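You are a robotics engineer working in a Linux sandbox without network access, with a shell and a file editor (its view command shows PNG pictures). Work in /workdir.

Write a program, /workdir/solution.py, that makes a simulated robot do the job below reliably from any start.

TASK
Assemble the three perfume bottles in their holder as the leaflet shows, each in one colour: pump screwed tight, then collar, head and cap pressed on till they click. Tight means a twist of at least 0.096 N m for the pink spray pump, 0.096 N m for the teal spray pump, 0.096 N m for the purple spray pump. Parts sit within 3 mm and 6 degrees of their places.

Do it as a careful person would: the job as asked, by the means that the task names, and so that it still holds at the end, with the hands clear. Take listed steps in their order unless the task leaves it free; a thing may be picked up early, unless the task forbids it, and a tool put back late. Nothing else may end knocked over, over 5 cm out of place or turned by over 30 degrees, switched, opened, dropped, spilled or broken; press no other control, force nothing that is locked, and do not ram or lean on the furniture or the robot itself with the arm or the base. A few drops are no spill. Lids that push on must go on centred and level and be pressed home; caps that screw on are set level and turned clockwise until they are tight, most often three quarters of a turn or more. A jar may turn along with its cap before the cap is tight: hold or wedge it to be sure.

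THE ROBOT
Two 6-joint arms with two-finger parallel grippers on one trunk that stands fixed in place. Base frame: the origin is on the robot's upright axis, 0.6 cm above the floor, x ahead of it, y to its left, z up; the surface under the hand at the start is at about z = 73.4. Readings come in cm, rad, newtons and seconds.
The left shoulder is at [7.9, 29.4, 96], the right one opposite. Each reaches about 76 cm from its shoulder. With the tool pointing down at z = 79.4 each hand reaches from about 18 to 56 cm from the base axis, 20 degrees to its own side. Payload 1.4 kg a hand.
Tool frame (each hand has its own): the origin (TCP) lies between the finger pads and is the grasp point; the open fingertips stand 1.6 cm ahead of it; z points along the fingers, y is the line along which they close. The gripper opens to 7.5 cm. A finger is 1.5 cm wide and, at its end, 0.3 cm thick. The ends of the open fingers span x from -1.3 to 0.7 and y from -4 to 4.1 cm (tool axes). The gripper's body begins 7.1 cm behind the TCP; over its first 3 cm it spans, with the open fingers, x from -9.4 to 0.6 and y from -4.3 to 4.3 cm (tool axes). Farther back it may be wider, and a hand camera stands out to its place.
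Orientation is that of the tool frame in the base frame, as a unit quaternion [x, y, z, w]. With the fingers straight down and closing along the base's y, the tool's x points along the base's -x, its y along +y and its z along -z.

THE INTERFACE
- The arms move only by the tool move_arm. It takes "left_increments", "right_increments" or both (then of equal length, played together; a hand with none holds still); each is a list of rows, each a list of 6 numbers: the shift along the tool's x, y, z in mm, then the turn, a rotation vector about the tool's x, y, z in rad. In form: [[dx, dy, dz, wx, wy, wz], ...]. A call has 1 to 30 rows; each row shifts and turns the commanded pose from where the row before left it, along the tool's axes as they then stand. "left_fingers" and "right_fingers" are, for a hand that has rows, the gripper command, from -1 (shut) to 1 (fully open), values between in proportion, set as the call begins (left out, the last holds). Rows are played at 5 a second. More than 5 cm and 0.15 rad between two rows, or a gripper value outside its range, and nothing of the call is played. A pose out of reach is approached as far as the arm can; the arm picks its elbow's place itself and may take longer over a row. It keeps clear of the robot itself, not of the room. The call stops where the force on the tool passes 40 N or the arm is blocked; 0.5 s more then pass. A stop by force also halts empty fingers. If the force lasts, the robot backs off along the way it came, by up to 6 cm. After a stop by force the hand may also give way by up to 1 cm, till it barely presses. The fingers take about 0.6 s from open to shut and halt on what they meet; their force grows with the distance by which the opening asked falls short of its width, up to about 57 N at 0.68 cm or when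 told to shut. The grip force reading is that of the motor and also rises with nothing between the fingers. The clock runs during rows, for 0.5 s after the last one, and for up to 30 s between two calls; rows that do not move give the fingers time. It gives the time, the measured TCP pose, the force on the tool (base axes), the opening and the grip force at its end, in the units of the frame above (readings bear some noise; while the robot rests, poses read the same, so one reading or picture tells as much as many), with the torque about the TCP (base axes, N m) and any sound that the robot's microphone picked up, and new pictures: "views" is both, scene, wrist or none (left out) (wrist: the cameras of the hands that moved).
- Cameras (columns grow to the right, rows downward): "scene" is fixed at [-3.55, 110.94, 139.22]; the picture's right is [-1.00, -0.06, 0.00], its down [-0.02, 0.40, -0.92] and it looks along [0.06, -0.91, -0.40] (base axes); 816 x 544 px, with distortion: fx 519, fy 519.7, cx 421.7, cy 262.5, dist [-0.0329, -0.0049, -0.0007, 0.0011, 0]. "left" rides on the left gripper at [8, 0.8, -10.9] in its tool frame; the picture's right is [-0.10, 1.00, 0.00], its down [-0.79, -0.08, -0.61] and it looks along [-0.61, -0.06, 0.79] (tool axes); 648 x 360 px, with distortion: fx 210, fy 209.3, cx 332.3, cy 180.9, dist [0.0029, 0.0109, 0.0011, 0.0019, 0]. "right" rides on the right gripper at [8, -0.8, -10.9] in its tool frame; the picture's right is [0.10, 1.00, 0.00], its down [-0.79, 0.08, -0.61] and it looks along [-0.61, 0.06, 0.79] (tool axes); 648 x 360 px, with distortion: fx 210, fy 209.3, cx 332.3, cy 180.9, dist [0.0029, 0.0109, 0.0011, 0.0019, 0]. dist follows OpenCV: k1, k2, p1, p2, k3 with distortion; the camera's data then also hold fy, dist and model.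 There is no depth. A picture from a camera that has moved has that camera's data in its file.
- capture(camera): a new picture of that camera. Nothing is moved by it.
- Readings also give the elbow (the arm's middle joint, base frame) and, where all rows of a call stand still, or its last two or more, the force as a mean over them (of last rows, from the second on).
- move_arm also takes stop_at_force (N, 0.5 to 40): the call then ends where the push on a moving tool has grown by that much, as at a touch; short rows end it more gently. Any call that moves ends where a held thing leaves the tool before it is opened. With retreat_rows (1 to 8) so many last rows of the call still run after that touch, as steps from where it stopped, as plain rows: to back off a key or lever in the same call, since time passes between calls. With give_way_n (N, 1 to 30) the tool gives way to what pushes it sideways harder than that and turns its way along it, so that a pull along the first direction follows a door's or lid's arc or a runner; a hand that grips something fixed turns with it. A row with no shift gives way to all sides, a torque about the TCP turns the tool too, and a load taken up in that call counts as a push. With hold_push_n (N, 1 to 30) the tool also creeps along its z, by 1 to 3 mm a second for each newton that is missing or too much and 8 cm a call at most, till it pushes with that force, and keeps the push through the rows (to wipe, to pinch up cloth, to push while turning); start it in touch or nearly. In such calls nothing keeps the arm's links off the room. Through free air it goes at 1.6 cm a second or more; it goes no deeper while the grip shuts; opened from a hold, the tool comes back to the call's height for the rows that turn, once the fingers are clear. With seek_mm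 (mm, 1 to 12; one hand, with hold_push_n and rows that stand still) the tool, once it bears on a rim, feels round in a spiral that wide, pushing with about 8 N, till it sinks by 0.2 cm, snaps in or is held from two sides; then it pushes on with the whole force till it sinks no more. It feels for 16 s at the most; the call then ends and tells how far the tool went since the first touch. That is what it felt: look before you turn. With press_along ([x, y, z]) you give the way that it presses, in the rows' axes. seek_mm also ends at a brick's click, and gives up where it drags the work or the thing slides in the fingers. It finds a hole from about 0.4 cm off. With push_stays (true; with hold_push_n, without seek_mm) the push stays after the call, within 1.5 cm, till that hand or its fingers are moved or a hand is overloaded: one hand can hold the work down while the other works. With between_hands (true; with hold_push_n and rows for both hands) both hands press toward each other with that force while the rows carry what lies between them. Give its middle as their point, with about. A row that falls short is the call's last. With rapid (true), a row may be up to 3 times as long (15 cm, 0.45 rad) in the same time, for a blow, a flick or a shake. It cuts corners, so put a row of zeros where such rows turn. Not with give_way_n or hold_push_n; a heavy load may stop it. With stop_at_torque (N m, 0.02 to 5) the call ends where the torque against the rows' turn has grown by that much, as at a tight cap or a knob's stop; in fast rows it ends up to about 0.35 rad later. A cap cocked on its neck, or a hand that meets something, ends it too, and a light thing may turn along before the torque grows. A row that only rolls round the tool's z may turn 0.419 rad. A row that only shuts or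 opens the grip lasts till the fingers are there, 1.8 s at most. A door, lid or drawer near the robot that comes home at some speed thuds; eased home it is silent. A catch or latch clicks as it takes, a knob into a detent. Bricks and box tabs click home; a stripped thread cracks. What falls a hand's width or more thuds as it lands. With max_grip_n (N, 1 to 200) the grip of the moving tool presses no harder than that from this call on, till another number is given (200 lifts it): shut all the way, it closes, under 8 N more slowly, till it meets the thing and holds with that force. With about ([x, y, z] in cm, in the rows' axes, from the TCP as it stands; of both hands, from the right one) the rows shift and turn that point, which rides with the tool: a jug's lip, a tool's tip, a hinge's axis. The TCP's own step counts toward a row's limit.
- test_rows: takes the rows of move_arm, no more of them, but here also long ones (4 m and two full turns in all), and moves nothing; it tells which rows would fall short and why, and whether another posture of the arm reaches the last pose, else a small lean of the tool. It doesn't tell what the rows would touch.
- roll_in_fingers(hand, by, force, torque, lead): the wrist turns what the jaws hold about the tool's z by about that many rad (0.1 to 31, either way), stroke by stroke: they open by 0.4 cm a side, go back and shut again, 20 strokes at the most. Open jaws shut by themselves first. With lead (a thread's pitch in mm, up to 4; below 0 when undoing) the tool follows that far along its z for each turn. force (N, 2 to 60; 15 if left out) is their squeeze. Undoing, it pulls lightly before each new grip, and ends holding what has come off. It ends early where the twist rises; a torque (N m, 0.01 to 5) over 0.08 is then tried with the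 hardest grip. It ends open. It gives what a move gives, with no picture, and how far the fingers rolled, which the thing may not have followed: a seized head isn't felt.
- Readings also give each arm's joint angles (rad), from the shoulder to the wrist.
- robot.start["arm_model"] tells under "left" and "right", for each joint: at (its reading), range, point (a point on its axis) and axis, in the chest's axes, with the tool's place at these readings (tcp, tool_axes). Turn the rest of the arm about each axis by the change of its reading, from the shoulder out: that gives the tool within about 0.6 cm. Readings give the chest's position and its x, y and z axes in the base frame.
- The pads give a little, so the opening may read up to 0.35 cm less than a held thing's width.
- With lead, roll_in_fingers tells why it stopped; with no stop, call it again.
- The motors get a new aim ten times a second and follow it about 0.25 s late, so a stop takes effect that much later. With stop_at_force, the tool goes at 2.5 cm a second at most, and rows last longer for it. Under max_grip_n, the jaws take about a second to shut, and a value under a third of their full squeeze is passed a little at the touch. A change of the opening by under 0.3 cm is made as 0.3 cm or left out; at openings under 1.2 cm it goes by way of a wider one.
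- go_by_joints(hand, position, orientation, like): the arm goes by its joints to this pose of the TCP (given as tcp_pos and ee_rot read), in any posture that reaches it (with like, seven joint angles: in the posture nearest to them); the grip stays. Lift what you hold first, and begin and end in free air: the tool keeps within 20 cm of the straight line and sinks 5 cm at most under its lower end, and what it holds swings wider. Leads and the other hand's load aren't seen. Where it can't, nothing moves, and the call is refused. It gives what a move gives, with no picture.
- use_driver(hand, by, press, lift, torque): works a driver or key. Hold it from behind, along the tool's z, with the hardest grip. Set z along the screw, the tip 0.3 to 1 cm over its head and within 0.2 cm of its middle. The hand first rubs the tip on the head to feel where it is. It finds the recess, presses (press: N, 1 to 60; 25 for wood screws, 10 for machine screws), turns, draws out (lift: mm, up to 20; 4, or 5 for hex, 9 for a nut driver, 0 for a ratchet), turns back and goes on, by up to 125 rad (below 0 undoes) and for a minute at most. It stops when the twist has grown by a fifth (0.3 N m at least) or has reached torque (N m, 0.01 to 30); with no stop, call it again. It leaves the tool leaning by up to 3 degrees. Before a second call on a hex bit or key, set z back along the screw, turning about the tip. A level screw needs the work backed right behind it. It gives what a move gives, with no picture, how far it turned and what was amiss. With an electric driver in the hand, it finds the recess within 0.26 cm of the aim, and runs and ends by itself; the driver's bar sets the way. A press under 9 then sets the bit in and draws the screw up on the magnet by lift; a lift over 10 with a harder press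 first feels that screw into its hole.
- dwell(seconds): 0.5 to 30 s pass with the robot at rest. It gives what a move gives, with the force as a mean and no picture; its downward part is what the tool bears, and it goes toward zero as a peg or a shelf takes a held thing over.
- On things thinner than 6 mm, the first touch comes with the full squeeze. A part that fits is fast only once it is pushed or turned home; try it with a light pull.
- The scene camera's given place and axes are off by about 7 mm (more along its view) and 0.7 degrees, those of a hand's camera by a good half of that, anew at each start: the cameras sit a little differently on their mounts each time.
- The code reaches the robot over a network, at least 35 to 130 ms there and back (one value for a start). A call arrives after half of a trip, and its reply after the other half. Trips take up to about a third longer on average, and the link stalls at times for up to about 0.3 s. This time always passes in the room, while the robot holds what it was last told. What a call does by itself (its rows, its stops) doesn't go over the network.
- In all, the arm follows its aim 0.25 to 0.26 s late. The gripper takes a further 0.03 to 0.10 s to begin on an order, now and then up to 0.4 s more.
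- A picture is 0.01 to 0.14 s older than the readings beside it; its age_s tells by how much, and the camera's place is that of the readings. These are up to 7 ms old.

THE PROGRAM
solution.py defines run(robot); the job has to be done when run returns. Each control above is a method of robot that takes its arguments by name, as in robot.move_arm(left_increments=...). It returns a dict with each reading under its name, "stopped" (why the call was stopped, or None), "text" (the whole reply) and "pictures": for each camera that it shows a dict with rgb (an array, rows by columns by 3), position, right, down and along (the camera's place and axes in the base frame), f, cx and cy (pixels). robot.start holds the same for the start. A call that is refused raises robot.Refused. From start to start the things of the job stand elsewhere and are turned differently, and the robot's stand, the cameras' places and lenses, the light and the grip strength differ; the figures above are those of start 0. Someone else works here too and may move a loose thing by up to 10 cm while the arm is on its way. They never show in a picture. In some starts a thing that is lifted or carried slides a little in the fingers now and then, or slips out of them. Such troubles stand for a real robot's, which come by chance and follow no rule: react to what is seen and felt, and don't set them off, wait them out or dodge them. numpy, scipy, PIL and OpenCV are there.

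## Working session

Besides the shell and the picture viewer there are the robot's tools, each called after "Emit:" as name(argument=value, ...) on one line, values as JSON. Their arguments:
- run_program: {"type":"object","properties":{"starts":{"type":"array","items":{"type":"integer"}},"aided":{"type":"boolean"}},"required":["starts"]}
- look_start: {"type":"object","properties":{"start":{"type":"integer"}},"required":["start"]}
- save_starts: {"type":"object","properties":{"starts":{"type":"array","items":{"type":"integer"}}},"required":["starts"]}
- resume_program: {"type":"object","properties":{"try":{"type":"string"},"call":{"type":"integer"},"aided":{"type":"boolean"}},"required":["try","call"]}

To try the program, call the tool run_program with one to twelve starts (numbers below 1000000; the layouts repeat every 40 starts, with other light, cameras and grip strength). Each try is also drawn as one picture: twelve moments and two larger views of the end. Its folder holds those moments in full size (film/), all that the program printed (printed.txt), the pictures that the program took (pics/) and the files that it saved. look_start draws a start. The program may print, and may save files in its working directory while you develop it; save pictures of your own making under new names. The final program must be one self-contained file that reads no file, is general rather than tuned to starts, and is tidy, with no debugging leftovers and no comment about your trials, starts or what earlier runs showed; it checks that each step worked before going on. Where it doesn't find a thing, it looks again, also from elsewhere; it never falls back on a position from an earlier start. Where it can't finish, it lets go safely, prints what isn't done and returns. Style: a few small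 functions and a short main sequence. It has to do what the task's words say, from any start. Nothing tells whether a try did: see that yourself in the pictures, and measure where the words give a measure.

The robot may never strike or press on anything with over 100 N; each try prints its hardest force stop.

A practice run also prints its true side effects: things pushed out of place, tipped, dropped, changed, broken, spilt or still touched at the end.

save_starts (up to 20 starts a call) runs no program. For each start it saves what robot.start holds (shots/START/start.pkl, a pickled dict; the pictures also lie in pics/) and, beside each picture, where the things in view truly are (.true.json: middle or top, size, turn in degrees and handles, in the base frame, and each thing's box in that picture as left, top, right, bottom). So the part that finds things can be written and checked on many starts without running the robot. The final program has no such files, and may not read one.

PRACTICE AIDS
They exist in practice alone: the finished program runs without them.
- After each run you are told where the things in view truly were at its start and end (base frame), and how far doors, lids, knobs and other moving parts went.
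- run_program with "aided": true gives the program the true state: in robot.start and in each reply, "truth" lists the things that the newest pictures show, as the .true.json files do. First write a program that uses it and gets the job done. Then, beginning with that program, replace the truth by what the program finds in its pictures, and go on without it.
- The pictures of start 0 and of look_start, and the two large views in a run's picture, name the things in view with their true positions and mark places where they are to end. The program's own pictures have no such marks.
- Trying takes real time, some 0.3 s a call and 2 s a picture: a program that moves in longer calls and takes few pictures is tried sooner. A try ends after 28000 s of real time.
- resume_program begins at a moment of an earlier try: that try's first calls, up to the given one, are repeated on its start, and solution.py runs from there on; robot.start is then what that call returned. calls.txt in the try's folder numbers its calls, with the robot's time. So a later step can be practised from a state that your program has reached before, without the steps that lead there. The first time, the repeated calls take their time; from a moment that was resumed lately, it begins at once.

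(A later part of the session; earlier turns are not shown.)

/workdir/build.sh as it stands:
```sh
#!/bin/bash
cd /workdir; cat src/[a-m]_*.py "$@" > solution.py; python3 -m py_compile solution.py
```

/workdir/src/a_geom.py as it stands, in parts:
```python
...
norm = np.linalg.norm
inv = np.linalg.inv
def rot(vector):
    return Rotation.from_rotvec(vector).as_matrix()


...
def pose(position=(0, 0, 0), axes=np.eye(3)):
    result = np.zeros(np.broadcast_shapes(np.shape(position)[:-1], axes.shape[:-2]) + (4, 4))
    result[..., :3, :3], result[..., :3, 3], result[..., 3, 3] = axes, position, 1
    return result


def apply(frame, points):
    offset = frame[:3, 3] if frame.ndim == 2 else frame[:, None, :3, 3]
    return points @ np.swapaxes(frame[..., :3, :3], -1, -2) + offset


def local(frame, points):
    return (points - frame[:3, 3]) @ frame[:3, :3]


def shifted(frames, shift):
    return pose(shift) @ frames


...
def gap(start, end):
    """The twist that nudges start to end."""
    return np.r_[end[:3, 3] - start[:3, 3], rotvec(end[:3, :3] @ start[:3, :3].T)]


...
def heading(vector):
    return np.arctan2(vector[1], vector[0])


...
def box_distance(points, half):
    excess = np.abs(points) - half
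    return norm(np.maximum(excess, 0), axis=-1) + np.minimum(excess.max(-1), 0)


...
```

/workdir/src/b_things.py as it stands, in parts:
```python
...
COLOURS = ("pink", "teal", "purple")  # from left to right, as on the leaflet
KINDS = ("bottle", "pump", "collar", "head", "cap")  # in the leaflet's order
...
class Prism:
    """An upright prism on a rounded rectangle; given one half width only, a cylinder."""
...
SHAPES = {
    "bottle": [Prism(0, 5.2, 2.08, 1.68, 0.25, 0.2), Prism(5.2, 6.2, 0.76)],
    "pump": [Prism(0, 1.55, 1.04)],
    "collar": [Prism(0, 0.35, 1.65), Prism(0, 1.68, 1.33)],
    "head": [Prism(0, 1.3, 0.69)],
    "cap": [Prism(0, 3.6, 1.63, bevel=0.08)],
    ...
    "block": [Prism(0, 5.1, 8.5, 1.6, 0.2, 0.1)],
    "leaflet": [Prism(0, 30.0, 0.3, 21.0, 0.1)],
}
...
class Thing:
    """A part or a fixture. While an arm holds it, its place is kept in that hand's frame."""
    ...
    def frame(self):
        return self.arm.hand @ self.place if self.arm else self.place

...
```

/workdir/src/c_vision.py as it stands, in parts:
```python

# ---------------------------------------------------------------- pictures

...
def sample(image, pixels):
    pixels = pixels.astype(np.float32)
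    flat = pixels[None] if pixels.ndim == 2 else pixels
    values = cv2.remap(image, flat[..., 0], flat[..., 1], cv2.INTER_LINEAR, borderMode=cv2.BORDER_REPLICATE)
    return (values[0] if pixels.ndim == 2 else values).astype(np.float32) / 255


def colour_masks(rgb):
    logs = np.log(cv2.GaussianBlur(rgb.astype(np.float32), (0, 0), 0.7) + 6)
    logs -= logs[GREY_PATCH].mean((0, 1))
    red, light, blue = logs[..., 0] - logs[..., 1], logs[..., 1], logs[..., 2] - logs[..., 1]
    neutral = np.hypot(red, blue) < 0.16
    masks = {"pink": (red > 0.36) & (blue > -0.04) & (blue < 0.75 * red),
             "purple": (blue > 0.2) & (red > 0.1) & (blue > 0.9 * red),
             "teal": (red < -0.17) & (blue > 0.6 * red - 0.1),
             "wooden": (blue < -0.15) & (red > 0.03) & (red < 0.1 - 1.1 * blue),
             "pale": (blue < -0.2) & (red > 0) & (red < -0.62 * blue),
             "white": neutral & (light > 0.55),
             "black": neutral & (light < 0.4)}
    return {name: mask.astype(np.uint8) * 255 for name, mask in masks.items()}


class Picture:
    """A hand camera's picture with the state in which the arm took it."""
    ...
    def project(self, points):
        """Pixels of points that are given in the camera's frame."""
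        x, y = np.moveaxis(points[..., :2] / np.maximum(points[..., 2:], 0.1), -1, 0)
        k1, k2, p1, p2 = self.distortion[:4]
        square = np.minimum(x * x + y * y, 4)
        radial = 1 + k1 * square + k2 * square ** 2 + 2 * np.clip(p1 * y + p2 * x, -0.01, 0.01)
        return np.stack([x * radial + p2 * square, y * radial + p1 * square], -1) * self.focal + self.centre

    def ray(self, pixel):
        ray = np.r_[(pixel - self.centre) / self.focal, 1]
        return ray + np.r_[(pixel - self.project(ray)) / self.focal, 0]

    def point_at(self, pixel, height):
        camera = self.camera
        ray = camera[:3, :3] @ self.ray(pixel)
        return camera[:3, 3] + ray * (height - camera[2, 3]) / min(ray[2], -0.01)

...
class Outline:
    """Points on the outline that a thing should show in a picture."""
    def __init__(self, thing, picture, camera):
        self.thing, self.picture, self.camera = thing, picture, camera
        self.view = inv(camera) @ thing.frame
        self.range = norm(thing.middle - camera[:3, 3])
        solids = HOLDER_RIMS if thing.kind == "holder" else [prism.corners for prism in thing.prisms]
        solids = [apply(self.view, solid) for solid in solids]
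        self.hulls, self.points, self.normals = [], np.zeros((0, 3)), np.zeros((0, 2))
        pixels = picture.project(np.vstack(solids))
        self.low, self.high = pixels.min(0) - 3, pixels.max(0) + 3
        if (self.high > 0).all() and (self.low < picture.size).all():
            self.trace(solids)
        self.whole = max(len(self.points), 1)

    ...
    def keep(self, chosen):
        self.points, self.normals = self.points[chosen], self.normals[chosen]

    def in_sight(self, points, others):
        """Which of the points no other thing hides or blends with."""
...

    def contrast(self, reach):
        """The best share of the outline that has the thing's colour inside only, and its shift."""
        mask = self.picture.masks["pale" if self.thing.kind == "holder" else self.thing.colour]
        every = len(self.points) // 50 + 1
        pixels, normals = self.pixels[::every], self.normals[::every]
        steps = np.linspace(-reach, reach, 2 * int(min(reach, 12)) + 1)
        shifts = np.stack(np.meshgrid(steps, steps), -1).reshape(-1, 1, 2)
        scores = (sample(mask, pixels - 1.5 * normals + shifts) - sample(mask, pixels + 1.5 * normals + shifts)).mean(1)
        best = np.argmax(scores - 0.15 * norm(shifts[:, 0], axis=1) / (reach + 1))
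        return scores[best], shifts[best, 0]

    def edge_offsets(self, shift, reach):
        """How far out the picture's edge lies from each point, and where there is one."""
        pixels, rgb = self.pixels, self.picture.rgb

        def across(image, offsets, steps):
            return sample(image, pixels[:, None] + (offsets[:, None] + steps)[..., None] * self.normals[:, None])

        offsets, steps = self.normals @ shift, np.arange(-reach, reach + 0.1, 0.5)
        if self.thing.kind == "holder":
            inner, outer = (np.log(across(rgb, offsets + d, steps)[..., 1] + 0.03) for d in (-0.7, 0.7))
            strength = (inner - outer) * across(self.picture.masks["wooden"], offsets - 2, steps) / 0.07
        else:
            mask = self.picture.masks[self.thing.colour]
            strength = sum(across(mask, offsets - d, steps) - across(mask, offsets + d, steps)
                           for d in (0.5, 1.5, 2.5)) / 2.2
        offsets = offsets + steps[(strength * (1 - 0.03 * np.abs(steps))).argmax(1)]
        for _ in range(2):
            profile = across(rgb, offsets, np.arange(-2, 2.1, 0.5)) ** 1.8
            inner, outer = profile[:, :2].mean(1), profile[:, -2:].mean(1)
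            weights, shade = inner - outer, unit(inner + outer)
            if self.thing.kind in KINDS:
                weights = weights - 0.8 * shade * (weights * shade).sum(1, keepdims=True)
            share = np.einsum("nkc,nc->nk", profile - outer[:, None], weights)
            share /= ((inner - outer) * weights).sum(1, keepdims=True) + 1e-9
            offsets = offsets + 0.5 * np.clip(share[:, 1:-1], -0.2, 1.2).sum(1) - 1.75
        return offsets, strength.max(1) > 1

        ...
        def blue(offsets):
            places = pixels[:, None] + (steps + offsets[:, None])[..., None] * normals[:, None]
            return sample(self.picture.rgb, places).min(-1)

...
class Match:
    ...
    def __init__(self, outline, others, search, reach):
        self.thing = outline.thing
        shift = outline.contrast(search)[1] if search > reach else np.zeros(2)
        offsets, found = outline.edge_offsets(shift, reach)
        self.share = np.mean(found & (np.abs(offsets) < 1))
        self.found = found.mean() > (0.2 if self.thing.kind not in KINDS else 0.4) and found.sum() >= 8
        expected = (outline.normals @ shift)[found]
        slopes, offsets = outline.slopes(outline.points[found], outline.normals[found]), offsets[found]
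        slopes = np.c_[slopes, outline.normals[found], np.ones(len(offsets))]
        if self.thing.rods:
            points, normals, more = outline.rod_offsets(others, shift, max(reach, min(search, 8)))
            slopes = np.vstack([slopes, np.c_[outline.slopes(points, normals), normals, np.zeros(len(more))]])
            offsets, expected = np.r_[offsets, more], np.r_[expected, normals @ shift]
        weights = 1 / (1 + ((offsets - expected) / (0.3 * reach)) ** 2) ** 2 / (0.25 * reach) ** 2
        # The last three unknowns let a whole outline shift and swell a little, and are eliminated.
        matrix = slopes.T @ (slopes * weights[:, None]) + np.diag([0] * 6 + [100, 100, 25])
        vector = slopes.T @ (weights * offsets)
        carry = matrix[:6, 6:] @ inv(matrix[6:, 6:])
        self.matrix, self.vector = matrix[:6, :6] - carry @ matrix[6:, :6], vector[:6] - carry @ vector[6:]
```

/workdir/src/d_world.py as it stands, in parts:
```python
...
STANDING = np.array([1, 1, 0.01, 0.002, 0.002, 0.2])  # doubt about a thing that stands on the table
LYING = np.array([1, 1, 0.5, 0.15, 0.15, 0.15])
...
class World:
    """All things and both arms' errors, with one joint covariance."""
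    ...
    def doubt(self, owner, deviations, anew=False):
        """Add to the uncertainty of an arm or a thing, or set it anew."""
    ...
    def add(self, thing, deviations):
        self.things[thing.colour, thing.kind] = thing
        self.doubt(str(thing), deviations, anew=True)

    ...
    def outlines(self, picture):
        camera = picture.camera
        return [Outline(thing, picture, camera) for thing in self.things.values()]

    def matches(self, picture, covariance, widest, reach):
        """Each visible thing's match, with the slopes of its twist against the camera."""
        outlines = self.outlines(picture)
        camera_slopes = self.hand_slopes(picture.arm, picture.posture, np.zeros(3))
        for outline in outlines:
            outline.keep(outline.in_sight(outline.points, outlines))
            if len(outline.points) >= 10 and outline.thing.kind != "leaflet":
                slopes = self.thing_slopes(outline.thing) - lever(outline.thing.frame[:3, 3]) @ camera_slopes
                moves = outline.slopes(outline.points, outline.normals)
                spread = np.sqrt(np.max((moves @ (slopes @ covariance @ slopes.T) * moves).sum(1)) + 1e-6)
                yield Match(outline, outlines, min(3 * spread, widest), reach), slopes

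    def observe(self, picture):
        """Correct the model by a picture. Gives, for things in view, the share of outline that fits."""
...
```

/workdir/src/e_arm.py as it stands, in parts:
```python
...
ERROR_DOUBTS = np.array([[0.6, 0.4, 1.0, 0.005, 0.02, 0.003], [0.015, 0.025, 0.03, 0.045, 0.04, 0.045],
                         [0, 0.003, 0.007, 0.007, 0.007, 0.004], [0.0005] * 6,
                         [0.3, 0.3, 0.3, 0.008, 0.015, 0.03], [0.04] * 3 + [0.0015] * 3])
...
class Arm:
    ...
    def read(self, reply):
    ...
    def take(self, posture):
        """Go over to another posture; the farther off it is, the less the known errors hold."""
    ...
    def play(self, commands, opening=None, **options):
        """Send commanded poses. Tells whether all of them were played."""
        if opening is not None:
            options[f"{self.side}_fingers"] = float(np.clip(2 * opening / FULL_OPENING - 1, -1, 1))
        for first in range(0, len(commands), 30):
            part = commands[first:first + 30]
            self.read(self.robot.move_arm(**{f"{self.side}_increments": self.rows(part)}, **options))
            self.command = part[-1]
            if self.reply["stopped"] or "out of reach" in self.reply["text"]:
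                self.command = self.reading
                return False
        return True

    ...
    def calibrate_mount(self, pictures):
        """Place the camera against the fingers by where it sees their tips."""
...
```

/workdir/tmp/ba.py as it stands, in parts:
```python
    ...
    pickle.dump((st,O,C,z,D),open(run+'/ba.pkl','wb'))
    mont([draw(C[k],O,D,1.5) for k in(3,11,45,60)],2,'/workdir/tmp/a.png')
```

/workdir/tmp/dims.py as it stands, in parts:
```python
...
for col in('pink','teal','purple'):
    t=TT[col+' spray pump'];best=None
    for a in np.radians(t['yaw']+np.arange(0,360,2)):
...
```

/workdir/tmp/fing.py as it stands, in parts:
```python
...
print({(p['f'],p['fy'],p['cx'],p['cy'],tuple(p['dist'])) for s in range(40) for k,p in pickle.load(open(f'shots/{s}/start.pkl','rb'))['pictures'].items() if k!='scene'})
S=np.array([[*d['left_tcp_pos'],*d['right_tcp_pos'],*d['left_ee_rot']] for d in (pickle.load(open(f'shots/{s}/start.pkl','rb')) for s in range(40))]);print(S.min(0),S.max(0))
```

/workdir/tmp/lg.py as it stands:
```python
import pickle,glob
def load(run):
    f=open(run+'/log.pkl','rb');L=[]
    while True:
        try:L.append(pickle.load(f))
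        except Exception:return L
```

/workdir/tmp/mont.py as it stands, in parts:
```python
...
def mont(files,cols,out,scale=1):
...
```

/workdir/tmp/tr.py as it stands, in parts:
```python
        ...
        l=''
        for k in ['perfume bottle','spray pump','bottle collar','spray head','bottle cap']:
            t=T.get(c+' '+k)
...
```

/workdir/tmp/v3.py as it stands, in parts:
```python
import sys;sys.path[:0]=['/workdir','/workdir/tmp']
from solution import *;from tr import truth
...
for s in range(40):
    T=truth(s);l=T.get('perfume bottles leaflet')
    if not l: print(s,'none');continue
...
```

```bash
cd /workdir && export OMP_NUM_THREADS=1 && python3 - <<'E'
import re
p='src/c_vision.py';s=open(p).read()
s=s.replace('''             "pale": (blue < -0.2) & (red > 0) & (red < -0.62 * blue),
''','')
s=s.replace('''    return {name: mask.astype(np.uint8) * 255 for name, mask in masks.items()}
''','''    wood = masks["wooden"]
    masks["pale"] = wood
    if wood.sum() > 1000:  # the holder's wood is yellower and lighter than the table's
        yellow = blue * np.median(red[wood]) / np.median(blue[wood]) - red
        masks["pale"] = wood * np.clip((yellow + 0.12 * (light - np.median(light[wood]))) / 0.16, 0, 1)
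    return {name: (mask * 255).astype(np.uint8) for name, mask in masks.items()}
''')
a=s.index('    def contrast');b=s.index('    def edge_offsets')
s=s[:a]+'''    def contrast(self, reach):
        """The best share of the outline that has the thing's colour inside only, and the points' shifts."""
        mask, pixels = self.picture.masks[self.thing.colour], self.pixels
        steps = np.linspace(-reach, reach, 2 * int(min(reach, 12)) + 1)
        turns = np.linspace(-reach, reach, 7) / 2 if self.thing.kind == "holder" else [0]
        moves = np.stack(np.meshgrid(steps, steps, turns), -1).reshape(-1, 1, 3)
        spokes = (pixels - pixels.mean(0))[:, ::-1] * [1, -1]
        spokes /= norm(spokes, axis=1).max() + 1e-9
        some = slice(0, None, len(pixels) // 50 + 1)
        places, across = pixels[some] + moves[..., :2] + moves[..., 2:] * spokes[some], self.normals[some] * max(1.2, reach / 10)
        scores = (sample(mask, places - across) - sample(mask, places + across)).mean(1)
        best = np.argmax(scores - 0.1 * norm(moves[:, 0], axis=1) / (reach + 1))
        return scores[best], moves[best, :, :2] + moves[best, :, 2:] * spokes

'''+s[b:]
s=s.replace('def edge_offsets(self, shift, reach):','def edge_offsets(self, offsets, reach):')
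s=s.replace("offsets, steps = self.normals @ shift, np.arange(-reach, reach + 0.1, 0.5)","steps = np.arange(-reach, reach + 0.1, 0.5)")
s=s.replace('''        shift = outline.contrast(search)[1] if search > reach else np.zeros(2)
        offsets, found = outline.edge_offsets(shift, reach)
''','''        shifts = outline.contrast(search)[1] if search > reach else 0 * outline.normals
        shift, expected = shifts[0], (outline.normals * shifts).sum(1)
        offsets, found = outline.edge_offsets(expected, reach)
''').replace("expected = (outline.normals @ shift)[found]","expected = expected[found]")
open(p,'w').write(s)
p='src/b_things.py';s=open(p).read()
s=s.replace('Prism(0, 30.0, 0.3, 21.0, 0.1)','Prism(0, 30.0, 8.5, 21.0, 0.1)')
open(p,'w').write(s)
E
cat > src/f_find.py <<'E'


# ---------------------------------------------------------------- finding things

def votes(pictures, points, colour):
    """The share of the pictures in which each point has the colour."""
    total = count = 0
    for picture in pictures:
        seen = local(picture.camera, points)
        pixels = picture.project(seen)
        free = sample(picture.free, pixels) * (seen[..., 2] > 1)
        total, count = total + free * sample(picture.masks[colour], pixels), count + free
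    return total / (count + 0.5)


def find_slab(pictures, kind, colour, around, reach, yaws):
    """The place where the top of a box shows in its colour, with other colours all round it."""
    prism, cell = SHAPES[kind][0], 0.4
    steps = cell * np.arange(-int(reach / cell) - 38, int(reach / cell) + 39)
    points = np.stack(np.meshgrid(steps + around[0], steps + around[1], prism.top, indexing="ij"), -1)[:, :, 0]
    shares = votes(pictures, points, colour).astype(np.float32)
    window = points[:77, :77] - points[38, 38]
    results = []
    for yaw in yaws:
        distance = box_distance((window @ rot(yaw * Z))[..., :2], prism.half)
        inside, rim = distance < 0, (distance > 0) & (distance < 2)
        scores = cv2.matchTemplate(shares, (inside / inside.sum() - rim / rim.sum()).astype(np.float32), cv2.TM_CCORR)
        row, column = np.unravel_index(scores.argmax(), scores.shape)
        results.append((scores.max(), pose(points[row + 38, column + 38] * [1, 1, 0], rot(yaw * Z))))
    score, place = max(results, key=lambda result: result[0])
    return score, Thing(kind, colour, place)


def find_leaflet(pictures, holder):
    """The leaning leaflet behind the holder, by its white lower edge and corners against the table."""
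    lean = rot(0.47 * Y)
    along, corners = np.outer(np.linspace(-20, 20, 14), Y), np.array([[0, y, z] for y in (-1, 1) for z in (1, 2, 3)])
    inside = np.vstack([along + 0.6 * Z, corners * [1, 20.3, 1]]) @ lean.T
    outside = np.vstack([along - 0.6 * Z, corners * [1, 21.7, 1]]) @ lean.T
    trials = np.array(list(itertools.product(np.arange(11, 21, 0.5), np.arange(-9, 4), np.arange(-0.2, 0.21, 0.025))))
    feet = holder.frame @ pose(trials * [1, 1, 0], rot(trials * Z))
    scores = votes(pictures, apply(feet, inside), "white") * votes(pictures, apply(feet, outside), "wooden")
    return feet[scores.mean(1).argmax()] @ pose(axes=lean) @ pose(SHAPES["leaflet"][0].half[0] * X)


def review(world, pictures):
    """Fit the model anew to pictures that were taken earlier, the best views of the holder first."""
    holder, postures = world.things["pale", "holder"], [arm.posture for arm in world.arms]

    def worth(picture):
        outline = Outline(holder, picture, picture.camera)
        return outline.in_sight(outline.points, []).sum() / outline.whole - outline.range / 200

    for arm in world.arms:
        world.doubt(arm, ERROR_DOUBTS.ravel(), anew=True)
    for thing in world.things.values():
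        world.add(thing, loose(thing))
    for picture in sorted(pictures, key=worth, reverse=True):
        picture.arm.take(picture.posture)
        world.observe(picture)
    for arm, posture in zip(world.arms, postures):
        arm.take(posture)


def loose(thing):
    return STANDING if thing.frame[2, 2] > 0.99 else LYING


def find_fixtures(world, pictures):
    """Find the holder, the white block and the leaflet, and the cameras' errors with them."""
    score, holder = find_slab(pictures, "holder", "pale", (45, 5), 30, np.arange(-1.2, 1.21, 0.05))
    if score < 0.2:
        return False
    world.things.clear()
    world.add(holder, STANDING)
    review(world, pictures)
    yaws = heading(holder.frame[:, 0]) + np.arange(-0.3, 0.31, 0.03)
    world.add(find_slab(pictures, "block", "white", apply(holder.frame, -19 * Y), 9, yaws)[1], STANDING)
    review(world, pictures)
    leaflet = find_leaflet(pictures, holder)
    for name, offset in (("middle", 0), ("left", 65), ("right", -65)):  # the neighbours' leaflets stand in its row
        world.add(Thing("leaflet", name, shifted(leaflet, offset * holder.frame[:3, 1])), STANDING)
    return True
E
cat > tmp/rp.py <<'E'
import sys;sys.path[:0]=['/workdir','/workdir/tmp']
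from lg import *;from mont import *;from solution import *
import types,time
np.set_printoptions(precision=2,suppress=True,linewidth=170)
NAMES={'bottle':'perfume bottle','pump':'spray pump','collar':'bottle collar','head':'spray head','cap':'bottle cap'}
def replay(run,upto=10**9):
    L=load(run)[:upto];w=World(types.SimpleNamespace(start=L[0][2]));T={};P=[]
    for n,k,o in L:
        T.update({t['name']:t for t in o.get('truth') or []})
        if n=='start' or 'left_tcp_pos' not in o: continue
        for a in w.arms:
            if a.side+'_increments' in k:
                a.read(o)
                if a.side in o['pictures']: P.append(Picture(o['pictures'][a.side],a))
    for a in w.arms: a.calibrate_mount([p for p in P if p.arm is a][:8])
    w.pictures=P
    return w,P,T
def draw(w,p,sc=2):
    im=cv2.resize(p.rgb[...,::-1],None,fx=sc,fy=sc,interpolation=cv2.INTER_CUBIC);O=w.outlines(p)
    for o in O:
        if not len(o.points):continue
        v=o.in_sight(o.points,O)
        for q,k in zip(o.pixels,v):
            if abs(q).max()<2000: cv2.circle(im,tuple(np.round(((q+.5)*sc-.5)).astype(int).tolist()),1 if sc>2 else 0,(0,255,0) if k else (0,0,255),-1)
    return im
E
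cat > tmp/t1.py <<'E'
from rp import *
ims=[]
for s in (0,4,11,29):
    w,P,T=replay(f'/workdir/runs/006_start{s}');t=time.time()
    print(s,find_fixtures(w,P),time.time()-t,[a.mount[:3,3] for a in w.arms])
    H=w.things['pale','holder'].frame
    print(gap(pose(),H),gap(pose(),inv(H)@w.things['white','block'].frame),gap(pose(),inv(H)@w.things['middle','leaflet'].frame@pose(-8.5*X)))
    print([[round(m.share,2) for m,_ in w.matches(p,w.covariance,0,2)] for p in P])
    ims+=[draw(w,P[i],1) for i in (0,4,12)]
mont(ims,3,'/workdir/tmp/a.png')
E
./build.sh && cd tmp && python3 t1.py | sed 's/np.float64//g'
```

```text
0 True 0.8862991333007812 [array([  7.64,   0.27, -10.55]), array([  7.63,  -0.52, -10.7 ])]
[42.57  4.84 -0.01  0.   -0.    0.13] [ -3.96 -19.02   0.11  -0.     0.     0.  ] [17.   -2.    0.    0.01  0.47 -0.05]
[[(0.98), (0.55)], [(0.98), (0.67)], [(1.0), (0.55)], [(0.98), (0.63)], [(0.95), (0.6)], [(0.95)], [(0.99)], [(0.98), (0.51)], [(0.95), (0.99)], [(1.0), (0.92)], [(0.95), (0.93)], [(1.0), (0.81)], [(0.97), (0.79)], [(0.97), (1.0)], [(0.99), (0.97)], [(0.82), (0.91)]]
4 True 0.7698063850402832 [array([  7.72,   0.39, -11.41]), array([  8.33,  -0.52, -11.42])]
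[55.59  3.54 -0.    0.    0.    0.82] [ -3.85 -19.32   0.06  -0.    -0.     0.01] [17.5  -9.   -0.   -0.02  0.47  0.07]
[[(0.99), (0.1)], [], [], [(0.95), (0.63)], [(0.98)], [(0.97), (0.32)], [(1.0)], [(1.0), (0.25)], [(0.96)], [], [], [(0.96), (0.38)], [(0.97), (0.72)], [(0.85), (0.92)], [], [(1.0), (0.11)]]
11 True 0.830916166305542 [array([  7.9 ,   1.19, -10.24]), array([  8.52,  -0.59, -11.27])]
[38.25 14.04 -0.01  0.    0.    0.2 ] [ -3.96 -19.     0.1   -0.    -0.    -0.  ] [15.    3.   -0.    0.01  0.47 -0.02]
[[(0.96), (0.79)], [(1.0), (0.93)], [(0.91), (0.99)], [(1.0), (0.84)], [(0.98), (0.89)], [(0.99)], [(0.99), (0.68)], [(0.97), (0.71)], [(0.92), (0.84)], [(0.91), (0.85)], [(0.97), (1.0)], [(1.0), (0.94)], [(0.79), (0.99)], [(0.64)], [(1.0), (0.73)], [(0.82), (0.71)]]
29 True 0.8530979156494141 [array([  7.81,   0.92, -10.39]), array([  7.35,  -0.76, -11.08])]
[42.01 -2.65 -0.01  0.   -0.   -0.13] [ -3.98 -19.01   0.11  -0.     0.    -0.  ] [18.   -4.    0.    0.01  0.47 -0.02]
[[(0.93)], [(0.98), (0.77)], [(0.98), (0.74)], [(1.0), (0.58)], [(0.99), (0.51)], [(0.94)], [(0.98)], [(0.97), (0.64)], [(0.98), (0.63)], [(0.99), (0.89)], [(0.99), (0.76)], [(0.98)], [(0.99), (0.83)], [(0.99), (0.99)], [(0.99), (0.94)], [(0.96), (0.92)]]
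```

View /workdir/tmp/a.png

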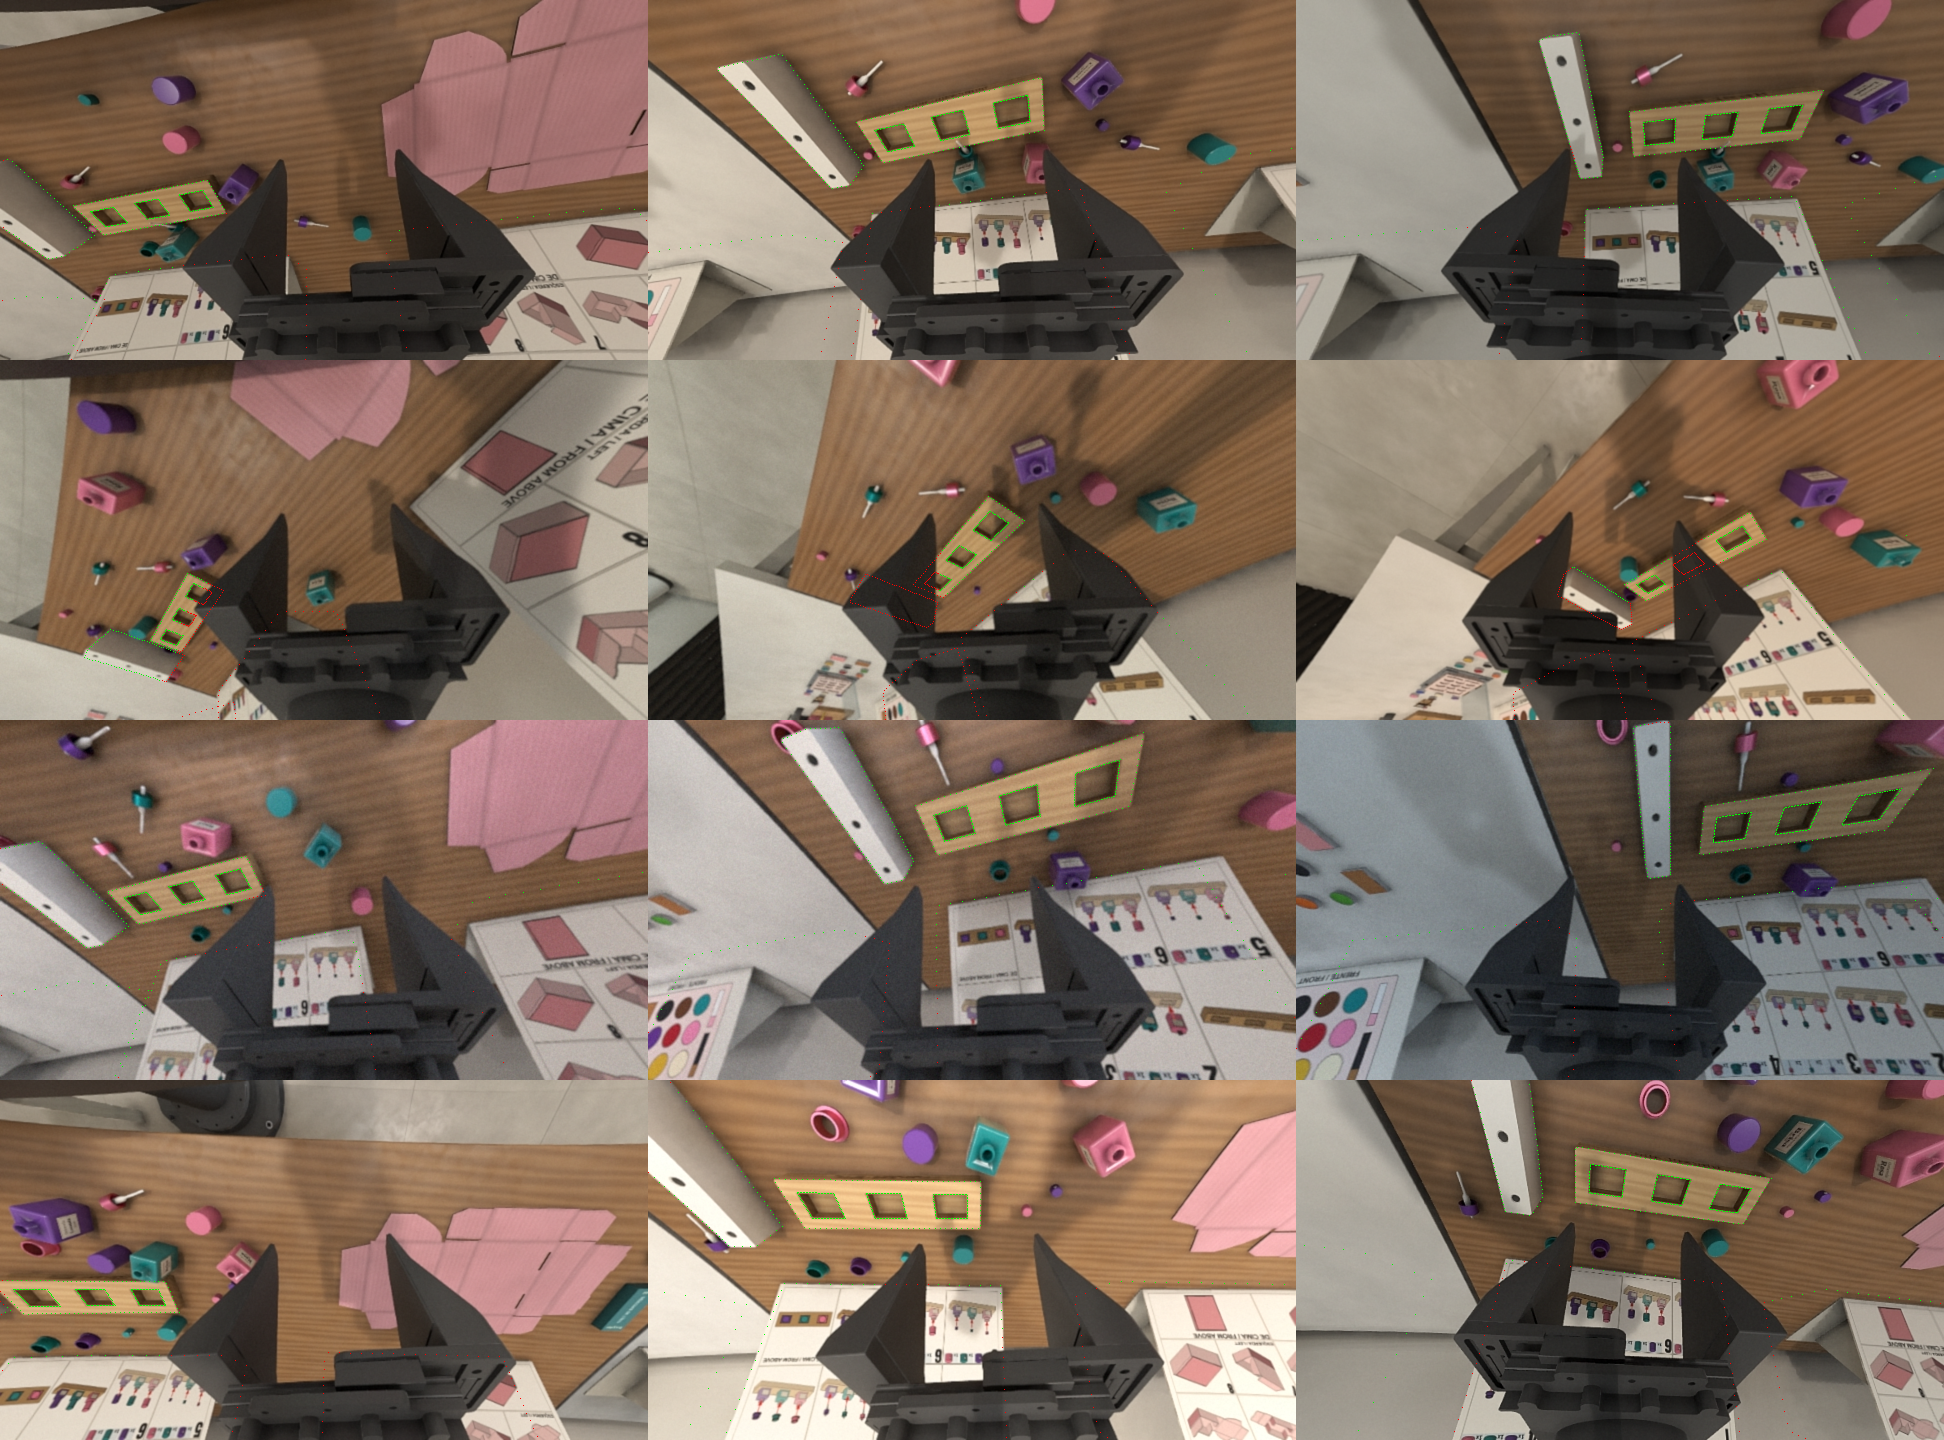

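```bash
cd /workdir && export OMP_NUM_THREADS=1 && python3 - <<'E'
p='src/d_world.py';s=open(p).read()
s=s.replace('''            outline.keep(outline.in_sight(outline.points, outlines))
            if len(outline.points) >= 10 and outline.thing.kind != "leaflet":
''','''            outline.keep(outline.in_sight(outline.points, outlines))
            if len(outline.points) >= 10:
''')
open(p,'w').write(s)
p='src/c_vision.py';s=open(p).read()
s=s.replace('''        if (self.high > 0).all() and (self.low < picture.size).all():
''','''        if thing.kind in (*KINDS, "holder") and (self.high > 0).all() and (self.low < picture.size).all():
''')
open(p,'w').write(s)
p='src/f_find.py';s=open(p).read()
s=s.replace('''9, yaws)[1], STANDING)
    review(world, pictures)
''','''9, yaws)[1], STANDING)
''').replace('np.arange(-9, 4)','np.arange(-13, 8)').replace('("left", 65), ("right", -65)','("left", 63), ("right", -63)')
s+='''

def blobs(picture, colour):
    """The middle of each patch of a colour, and its area as seen from 1 cm."""
    contours = cv2.findContours(picture.masks[colour] & picture.free, cv2.RETR_EXTERNAL, cv2.CHAIN_APPROX_SIMPLE)[0]
    for hull in map(cv2.convexHull, contours):
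        moments = cv2.moments(hull)
        if moments["m00"] > 8:
            middle = np.array([moments["m10"], moments["m01"]]) / moments["m00"]
            area = moments["m00"] + cv2.arcLength(hull, True) / 2
            yield middle, area / picture.focal.prod() / norm(picture.ray(middle)) ** 3


def spots(world, pictures, kind, colour, height):
    """Where patches of the right colour and size put a part's middle, if that is at the given height."""
    points, holder = [], world.things["pale", "holder"].frame
    for picture in pictures:
        eye = picture.camera[:3, 3]
        for middle, area in blobs(picture, colour):
            point = picture.point_at(middle, height)
            on_bench = box_distance(local(holder, point)[:2] - [0, 5], [36, 52]) < 0
            if on_bench and 0.3 < area * norm(point - eye) ** 2 / AREAS[kind] < 1.9:
                points.append(point)
    points = np.reshape(points, (-1, 3))
    for other in world.things.values():
        if other.kind != "holder" and (other.colour, other.kind) != (colour, kind):
            points = points[other.distance(points) > -1.0 * (other.kind == "leaflet")]
    while len(points):
        near = norm(points[:, None] - points, axis=-1) < 0.5
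        crowd = near[near.sum(1).argmax()]
        yield points[crowd].mean(0)
        points = points[~crowd]


def likeness(thing, views):
    """How well a thing's outline shows in the pictures, each given with the known things' outlines."""
    total, count = 0, 0.3
    for picture, camera, others in views:
        outline = Outline(thing, picture, camera)
        outline.keep(outline.in_sight(outline.points, others))
        if len(outline.points) >= 6:
            weight = len(outline.points) / outline.whole * min(30 / outline.range, 2)
            total, count = total + weight * outline.contrast(3)[0], count + weight
    return total / count


def pump_axes(pictures, middle):
    """How a pump lies, by the direction in which its white tube leaves the ferrule."""
    yaws, tilts = (grid.ravel() for grid in np.meshgrid(np.arange(0, 6.28, 0.07), np.arange(0.6, 2.6, 0.1)))
    axes = rot(np.outer(yaws, Z)) @ rot(np.outer(tilts, Y))
    points = middle + axes[:, None, :, 2] * np.array([1.3, -1.4, -2, -2.6, -3.2, -3.8, -4.4])[:, None]
    scores = 0
    for picture in pictures:
        pixels = picture.project(local(picture.camera, points))
        ridges = cv2.morphologyEx(picture.rgb.min(-1), cv2.MORPH_TOPHAT, np.ones((11, 11)))
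        scores += np.minimum(sample(cv2.dilate(ridges & picture.free, np.ones((3, 3))), pixels), 0.25).sum(1)
    return axes[np.argmax(scores * (points[:, :, 2].min(1) > 0))]


def candidates(world, pictures, kind, colour):
    """Places that a part might have."""
    half = SHAPES[kind][0 if kind == "bottle" else -1].top / 2
    for height in (1.05, 1.7, 2.4, 3.1) if kind == "pump" else (half,):
        for spot in spots(world, pictures, kind, colour, height):
            turns = rot(np.outer(np.arange(12 if kind == "bottle" else 1) * np.pi / 12, Z))
            for axes in [pump_axes(pictures, spot)] if kind == "pump" else turns:
                yield Thing(kind, colour, pose(spot - half * axes[:, 2], axes))


def find_part(world, pictures, kind, colour):
    views = [(picture, picture.camera, world.outlines(picture)) for picture in pictures]
    scored = [(likeness(thing, views), thing) for thing in candidates(world, pictures, kind, colour)]
    return sorted(scored, key=lambda pair: -pair[0])
'''
s=s.replace('''def votes(''','''AREAS = {"bottle": 26, "pump": 3.8, "collar": 7.5, "head": 2.0, "cap": 13}  # of their outlines, roughly


def votes(''')
open(p,'w').write(s)
E
cat > tmp/t2.py <<'E'
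from rp import *
ims=[]
for s in (0,4,11,29):
    w,P,T=replay(f'/workdir/runs/006_start{s}');t=time.time()
    find_fixtures(w,P)
    for k in ('bottle','cap','collar','pump','head'):
        l=f'{s} {k:7}'
        for c in COLOURS:
            R=find_part(w,P,k,c);tr=T.get(c+' '+NAMES[k])
            if not R: l+=' none';continue
            b=R[0][1];sec=[x for x,th in R if norm(th.middle-b.middle)>2]
            ctr=apply(b.frame,-.92*Z) if k=='pump' else b.middle
            l+=f' | n{len(R)} {R[0][0]:.2f} 2nd {sec[0] if sec else 0:.2f} {ctr[:2]-tr["centre"][:2] if tr else None}'
            if R[0][0]>.4:w.add(b,loose(b))
        print(l,f'{time.time()-t:.0f}')
E
./build.sh && cd tmp && python3 t2.py
```

```text
0 bottle  | n72 0.71 2nd 0.24 [0.37 0.78] | n120 0.50 2nd 0.22 [-0.21  0.44] | n96 0.45 2nd 0.14 [ 0.04 -0.12] 4
0 cap     | n6 0.89 2nd 0.13 [0.02 0.26] | n11 0.87 2nd 0.43 [-0.06  0.67] | n8 0.62 2nd 0.43 [-0.16 -0.01] 4
0 collar  | n6 0.68 2nd 0.24 [-0.27  0.09] | n8 0.77 2nd 0.29 [-0.14  0.25] | n4 0.82 2nd 0.21 [0.02 0.41] 4
0 pump    | n76 0.59 2nd 0.33 [0.08 0.28] | n71 0.65 2nd 0.37 [0.24 0.43] | n41 0.48 2nd 0.47 [-23.12 -54.21] 25
0 head    | n12 0.88 2nd 0.17 [0.17 0.38] | n8 0.83 2nd 0.35 [0.04 0.3 ] | n4 0.64 2nd 0.60 [0.1  0.47] 25
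4 bottle  | n120 0.58 2nd 0.24 [-0.05 -0.36] | n84 0.56 2nd 0.22 [0.5  0.53] | n96 0.51 2nd 0.18 [ 0.16 -0.27] 3
4 cap     | n7 0.80 2nd 0.11 [0.26 0.33] | n3 0.74 2nd 0.09 [ 0.3 -0.2] | n3 0.59 2nd 0.11 [-0.22  0.34] 4
4 collar  | n7 0.47 2nd 0.22 [-0.27 -0.06] | n5 0.54 2nd 0.24 [-0.32 -0.13] | n6 0.52 2nd 0.23 [ 0.19 -0.27] 4
4 pump    | n83 0.59 2nd 0.37 [ 0.21 -0.05] | n47 0.66 2nd 0.30 [ 0.13 -0.14] | n34 0.40 2nd 0.32 [-0.45  0.28] 22
4 head    | n11 0.74 2nd 0.38 [-0.01 -0.14] | n3 0.74 2nd 0.00 [0.18 0.12] | n8 0.52 2nd 0.35 [0.39 0.11] 23
11 bottle  | n132 0.64 2nd 0.25 [ 0.39 -0.06] | n48 0.52 2nd 0.17 [0.58 0.62] | n72 0.59 2nd 0.15 [0.79 0.38] 3
11 cap     | n8 0.87 2nd 0.52 [0.66 0.21] | n7 0.77 2nd 0.26 [0.51 0.18] | n10 0.40 2nd 0.15 [  6.65 -56.61] 3
11 collar  | n6 0.77 2nd 0.19 [0.3  0.02] | n4 0.75 2nd 0.18 [0.45 0.12] | n6 0.39 2nd 0.21 [-5.76 57.6 ] 4
11 pump    | n88 0.71 2nd 0.65 [ -1.15 -14.15] | n77 0.65 2nd 0.36 [0.61 0.24] | n56 0.44 2nd 0.28 [0.56 0.1 ] 28
11 head    | n18 0.88 2nd 0.51 [0.7  0.03] | n6 0.75 2nd 0.29 [0.7 0.2] | n5 0.71 2nd 0.08 [0.6  0.05] 29
29 bottle  | n132 0.62 2nd 0.20 [0.34 0.47] | n84 0.51 2nd 0.25 [0.6  0.53] | n96 0.50 2nd 0.19 [ 0.42 -0.25] 4
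29 cap     | n15 0.69 2nd 0.42 [0.44 0.33] | n10 0.82 2nd 0.29 [0.61 0.15] | n8 0.63 2nd 0.16 [0.58 0.39] 4
29 collar  | n10 0.86 2nd 0.19 [0.45 0.25] | n7 0.77 2nd 0.21 [ 0.23 -0.03] | n6 0.57 2nd 0.19 [0.24 0.34] 5
29 pump    | n72 0.57 2nd 0.35 [0.43 0.23] | n73 0.63 2nd 0.46 [0.4  0.06] | n63 0.46 2nd 0.28 [0.67 0.1 ] 28
29 head    | n13 0.87 2nd 0.22 [0.54 0.27] | n5 0.80 2nd 0.22 [0.46 0.17] | n10 0.67 2nd 0.05 [0.52 0.3 ] 28
```

```bash
cd /workdir && export OMP_NUM_THREADS=1 && python3 - <<'E'
p='src/c_vision.py';s=open(p).read()
s=s.replace('''    return {name: (mask * 255).astype(np.uint8) for name, mask in masks.items()}
''','''    masks = {name: (mask * 255).astype(np.uint8) for name, mask in masks.items()}
    masks["purple"] = cv2.dilate(masks["purple"], np.ones((3, 3))) * (blue > -0.05)  # its edge drowns in the wood's colour
    ridges = cv2.morphologyEx(logs.min(-1), cv2.MORPH_TOPHAT, np.ones((11, 11)))
    masks["streak"] = cv2.dilate(np.clip(ridges * 500 - 50, 0, 255).astype(np.uint8), np.ones((3, 3)))
    return masks
''')
open(p,'w').write(s)
p='src/f_find.py';s=open(p).read()
a=s.index('    scores = 0\n');b=s.index('def candidates')
s=s[:a]+'''    return axes[np.argmax(votes(pictures, points, "streak").sum(1) * (points[:, :, 2].min(1) > 0))]


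'''+s[b:]
s=s.replace('''    while len(points):
        near''','''    if len(points):
        ring = SHAPES["cap"][0].corners[:32:2] * 2.5
        points = points[votes(pictures, points[:, None] * [1, 1, 0] + ring, "wooden").mean(1) > 0.15]
    for _ in range(6):
        if not len(points):
            break
        near''').replace('axis=-1) < 0.5\n','axis=-1) < 0.6\n').replace('np.arange(0, 6.28, 0.07), np.arange(0.6, 2.6, 0.1)','np.arange(0, 6.28, 0.08), np.arange(1.1, 2.5, 0.12)')
open(p,'w').write(s)
E
cat >> tmp/t2.py <<'E'
    t=time.time();review(w,P);print('review',time.time()-t)
    A=[];B=[];S={}
    for p in P:
        for m,_ in w.matches(p,w.covariance,0,2): S.setdefault(m.thing.kind,[]).append(m.share)
    print({k:round(float(np.mean(v)),2) for k,v in S.items()})
    for (c,k),b in w.things.items():
        tr=T.get(c+' '+NAMES.get(k,''))
        if tr: A.append(apply(b.frame,-.92*Z) if k=='pump' else b.middle);B.append(tr['centre'])
    A=np.array(A);B=np.array(B);A-=A.mean(0);B-=B.mean(0);R=Rotation.align_vectors(B,A)[0];print(np.abs(R.apply(A)-B).max(1),R.as_rotvec(),norm(A)/norm(B))
    ims.append(draw(w,P[4],3)[:600,300:1700])
mont(ims,2,'/workdir/tmp/a.png',.7)
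E
./build.sh && cd tmp && python3 t2.py
```

```text
0 bottle  | n36 0.71 2nd 0.21 [0.3  0.64] | n72 0.50 2nd 0.22 [-0.21  0.44] | n72 0.54 2nd 0.21 [ 0.  -0.1] 2
0 cap     | n4 0.89 2nd 0.13 [0.02 0.38] | n6 0.87 2nd 0.24 [-0.06  0.67] | n6 0.70 2nd 0.48 [-0.15 -0.  ] 3
0 collar  | n6 0.68 2nd 0.21 [-0.27  0.09] | n6 0.79 2nd 0.29 [-0.12  0.34] | n5 0.62 2nd 0.27 [0.11 0.35] 3
0 pump    | n24 0.59 2nd 0.32 [0.15 0.32] | n24 0.63 2nd 0.29 [0.25 0.39] | n23 0.69 2nd 0.37 [0.01 0.67] 5
0 head    | n6 0.88 2nd 0.02 [0.17 0.38] | n6 0.83 2nd 0.35 [0.04 0.3 ] | n4 0.85 2nd 0.26 [0.1  0.45] 5
review 1.601156234741211
{'holder': 0.97, 'bottle': 0.78, 'cap': 0.96, 'collar': 0.92, 'pump': 0.65, 'head': 0.92}
[0.09 0.07 0.02 0.04 0.1  0.04 0.11 0.04 0.01 0.04 0.07 0.04 0.06 0.06 0.06] [-0. -0. -0.] 1.0014940340928573
4 bottle  | n72 0.63 2nd 0.23 [ 0.05 -0.07] | n72 0.55 2nd 0.22 [0.5  0.62] | n72 0.55 2nd 0.22 [0.43 0.53] 3
4 cap     | n6 0.79 2nd 0.11 [0.24 0.25] | n2 0.73 2nd 0.09 [ 0.24 -0.21] | n6 0.71 2nd 0.19 [-0.27 -0.13] 3
4 collar  | n6 0.47 2nd 0.22 [-0.27 -0.06] | n3 0.54 2nd 0.23 [-0.32 -0.13] | n5 0.73 2nd 0.32 [ 0.19 -0.26] 3
4 pump    | n24 0.61 2nd 0.36 [-0.09  0.04] | n22 0.66 2nd 0.28 [ 0.15 -0.12] | n21 0.69 2nd 0.55 [ 0.28 -0.19] 5
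4 head    | n6 0.74 2nd 0.52 [-0.01 -0.14] | n2 0.74 2nd 0.00 [0.18 0.12] | n4 0.83 2nd 0.00 [0.35 0.12] 5
review 1.5124495029449463
{'holder': 0.95, 'bottle': 0.68, 'cap': 0.89, 'collar': 0.7, 'pump': 0.65, 'head': 0.91}
[0.03 0.2  0.03 0.06 0.03 0.14 0.03 0.06 0.05 0.11 0.11 0.09 0.05 0.08 0.12] [-0. -0.  0.] 1.0030968963064446
11 bottle  | n72 0.63 2nd 0.26 [0.55 0.45] | n36 0.52 2nd 0.15 [0.58 0.62] | n72 0.73 2nd 0.14 [0.78 0.36] 2
11 cap     | n6 0.87 2nd 0.52 [0.66 0.21] | n5 0.77 2nd 0.25 [0.51 0.18] | n6 0.31 2nd 0.25 [  6.89 -55.98] 2
11 collar  | n5 0.77 2nd 0.19 [0.3  0.02] | n3 0.75 2nd 0.18 [0.45 0.12] | n6 0.71 2nd 0.42 [0.53 0.14] 3
11 pump    | n24 0.64 2nd 0.44 [0.7  0.17] | n24 0.63 2nd 0.33 [0.53 0.1 ] | n24 0.72 2nd 0.46 [0.56 0.09] 4
11 head    | n6 0.88 2nd 0.19 [0.7  0.03] | n5 0.75 2nd 0.29 [0.7 0.2] | n6 0.76 2nd 0.24 [0.6  0.05] 5
review 1.4019601345062256
{'holder': 0.98, 'bottle': 0.71, 'cap': 0.94, 'collar': 0.94, 'pump': 0.63, 'head': 0.88}
[0.02 0.09 0.04 0.06 0.05 0.04 0.05 0.03 0.05 0.04 0.04 0.05 0.05 0.07] [-0. -0. -0.] 1.001128571809602
29 bottle  | n72 0.63 2nd 0.19 [0.36 0.52] | n60 0.48 2nd 0.25 [0.57 0.61] | n72 0.55 2nd 0.23 [ 0.42 -0.25] 3
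29 cap     | n6 0.71 2nd 0.34 [0.45 0.45] | n6 0.82 2nd 0.16 [0.61 0.15] | n6 0.68 2nd 0.32 [0.62 0.24] 3
29 collar  | n6 0.86 2nd 0.19 [0.45 0.25] | n6 0.77 2nd 0.21 [ 0.23 -0.03] | n6 0.85 2nd 0.29 [0.16 0.31] 4
29 pump    | n24 0.56 2nd 0.33 [0.44 0.24] | n24 0.65 2nd 0.35 [0.33 0.14] | n24 0.76 2nd 0.41 [0.67 0.18] 5
29 head    | n6 0.87 2nd 0.18 [0.54 0.27] | n5 0.80 2nd 0.22 [0.46 0.17] | n6 0.85 2nd 0.49 [0.52 0.29] 6
review 1.5785143375396729
{'holder': 0.97, 'bottle': 0.52, 'cap': 0.89, 'collar': 0.86, 'pump': 0.74, 'head': 0.92}
[0.11 0.07 0.88 0.13 0.06 0.1  0.1  0.03 0.08 0.15 0.01 0.04 0.07 0.02 0.08] [-0.  0. -0.] 1.0019482593218714
```

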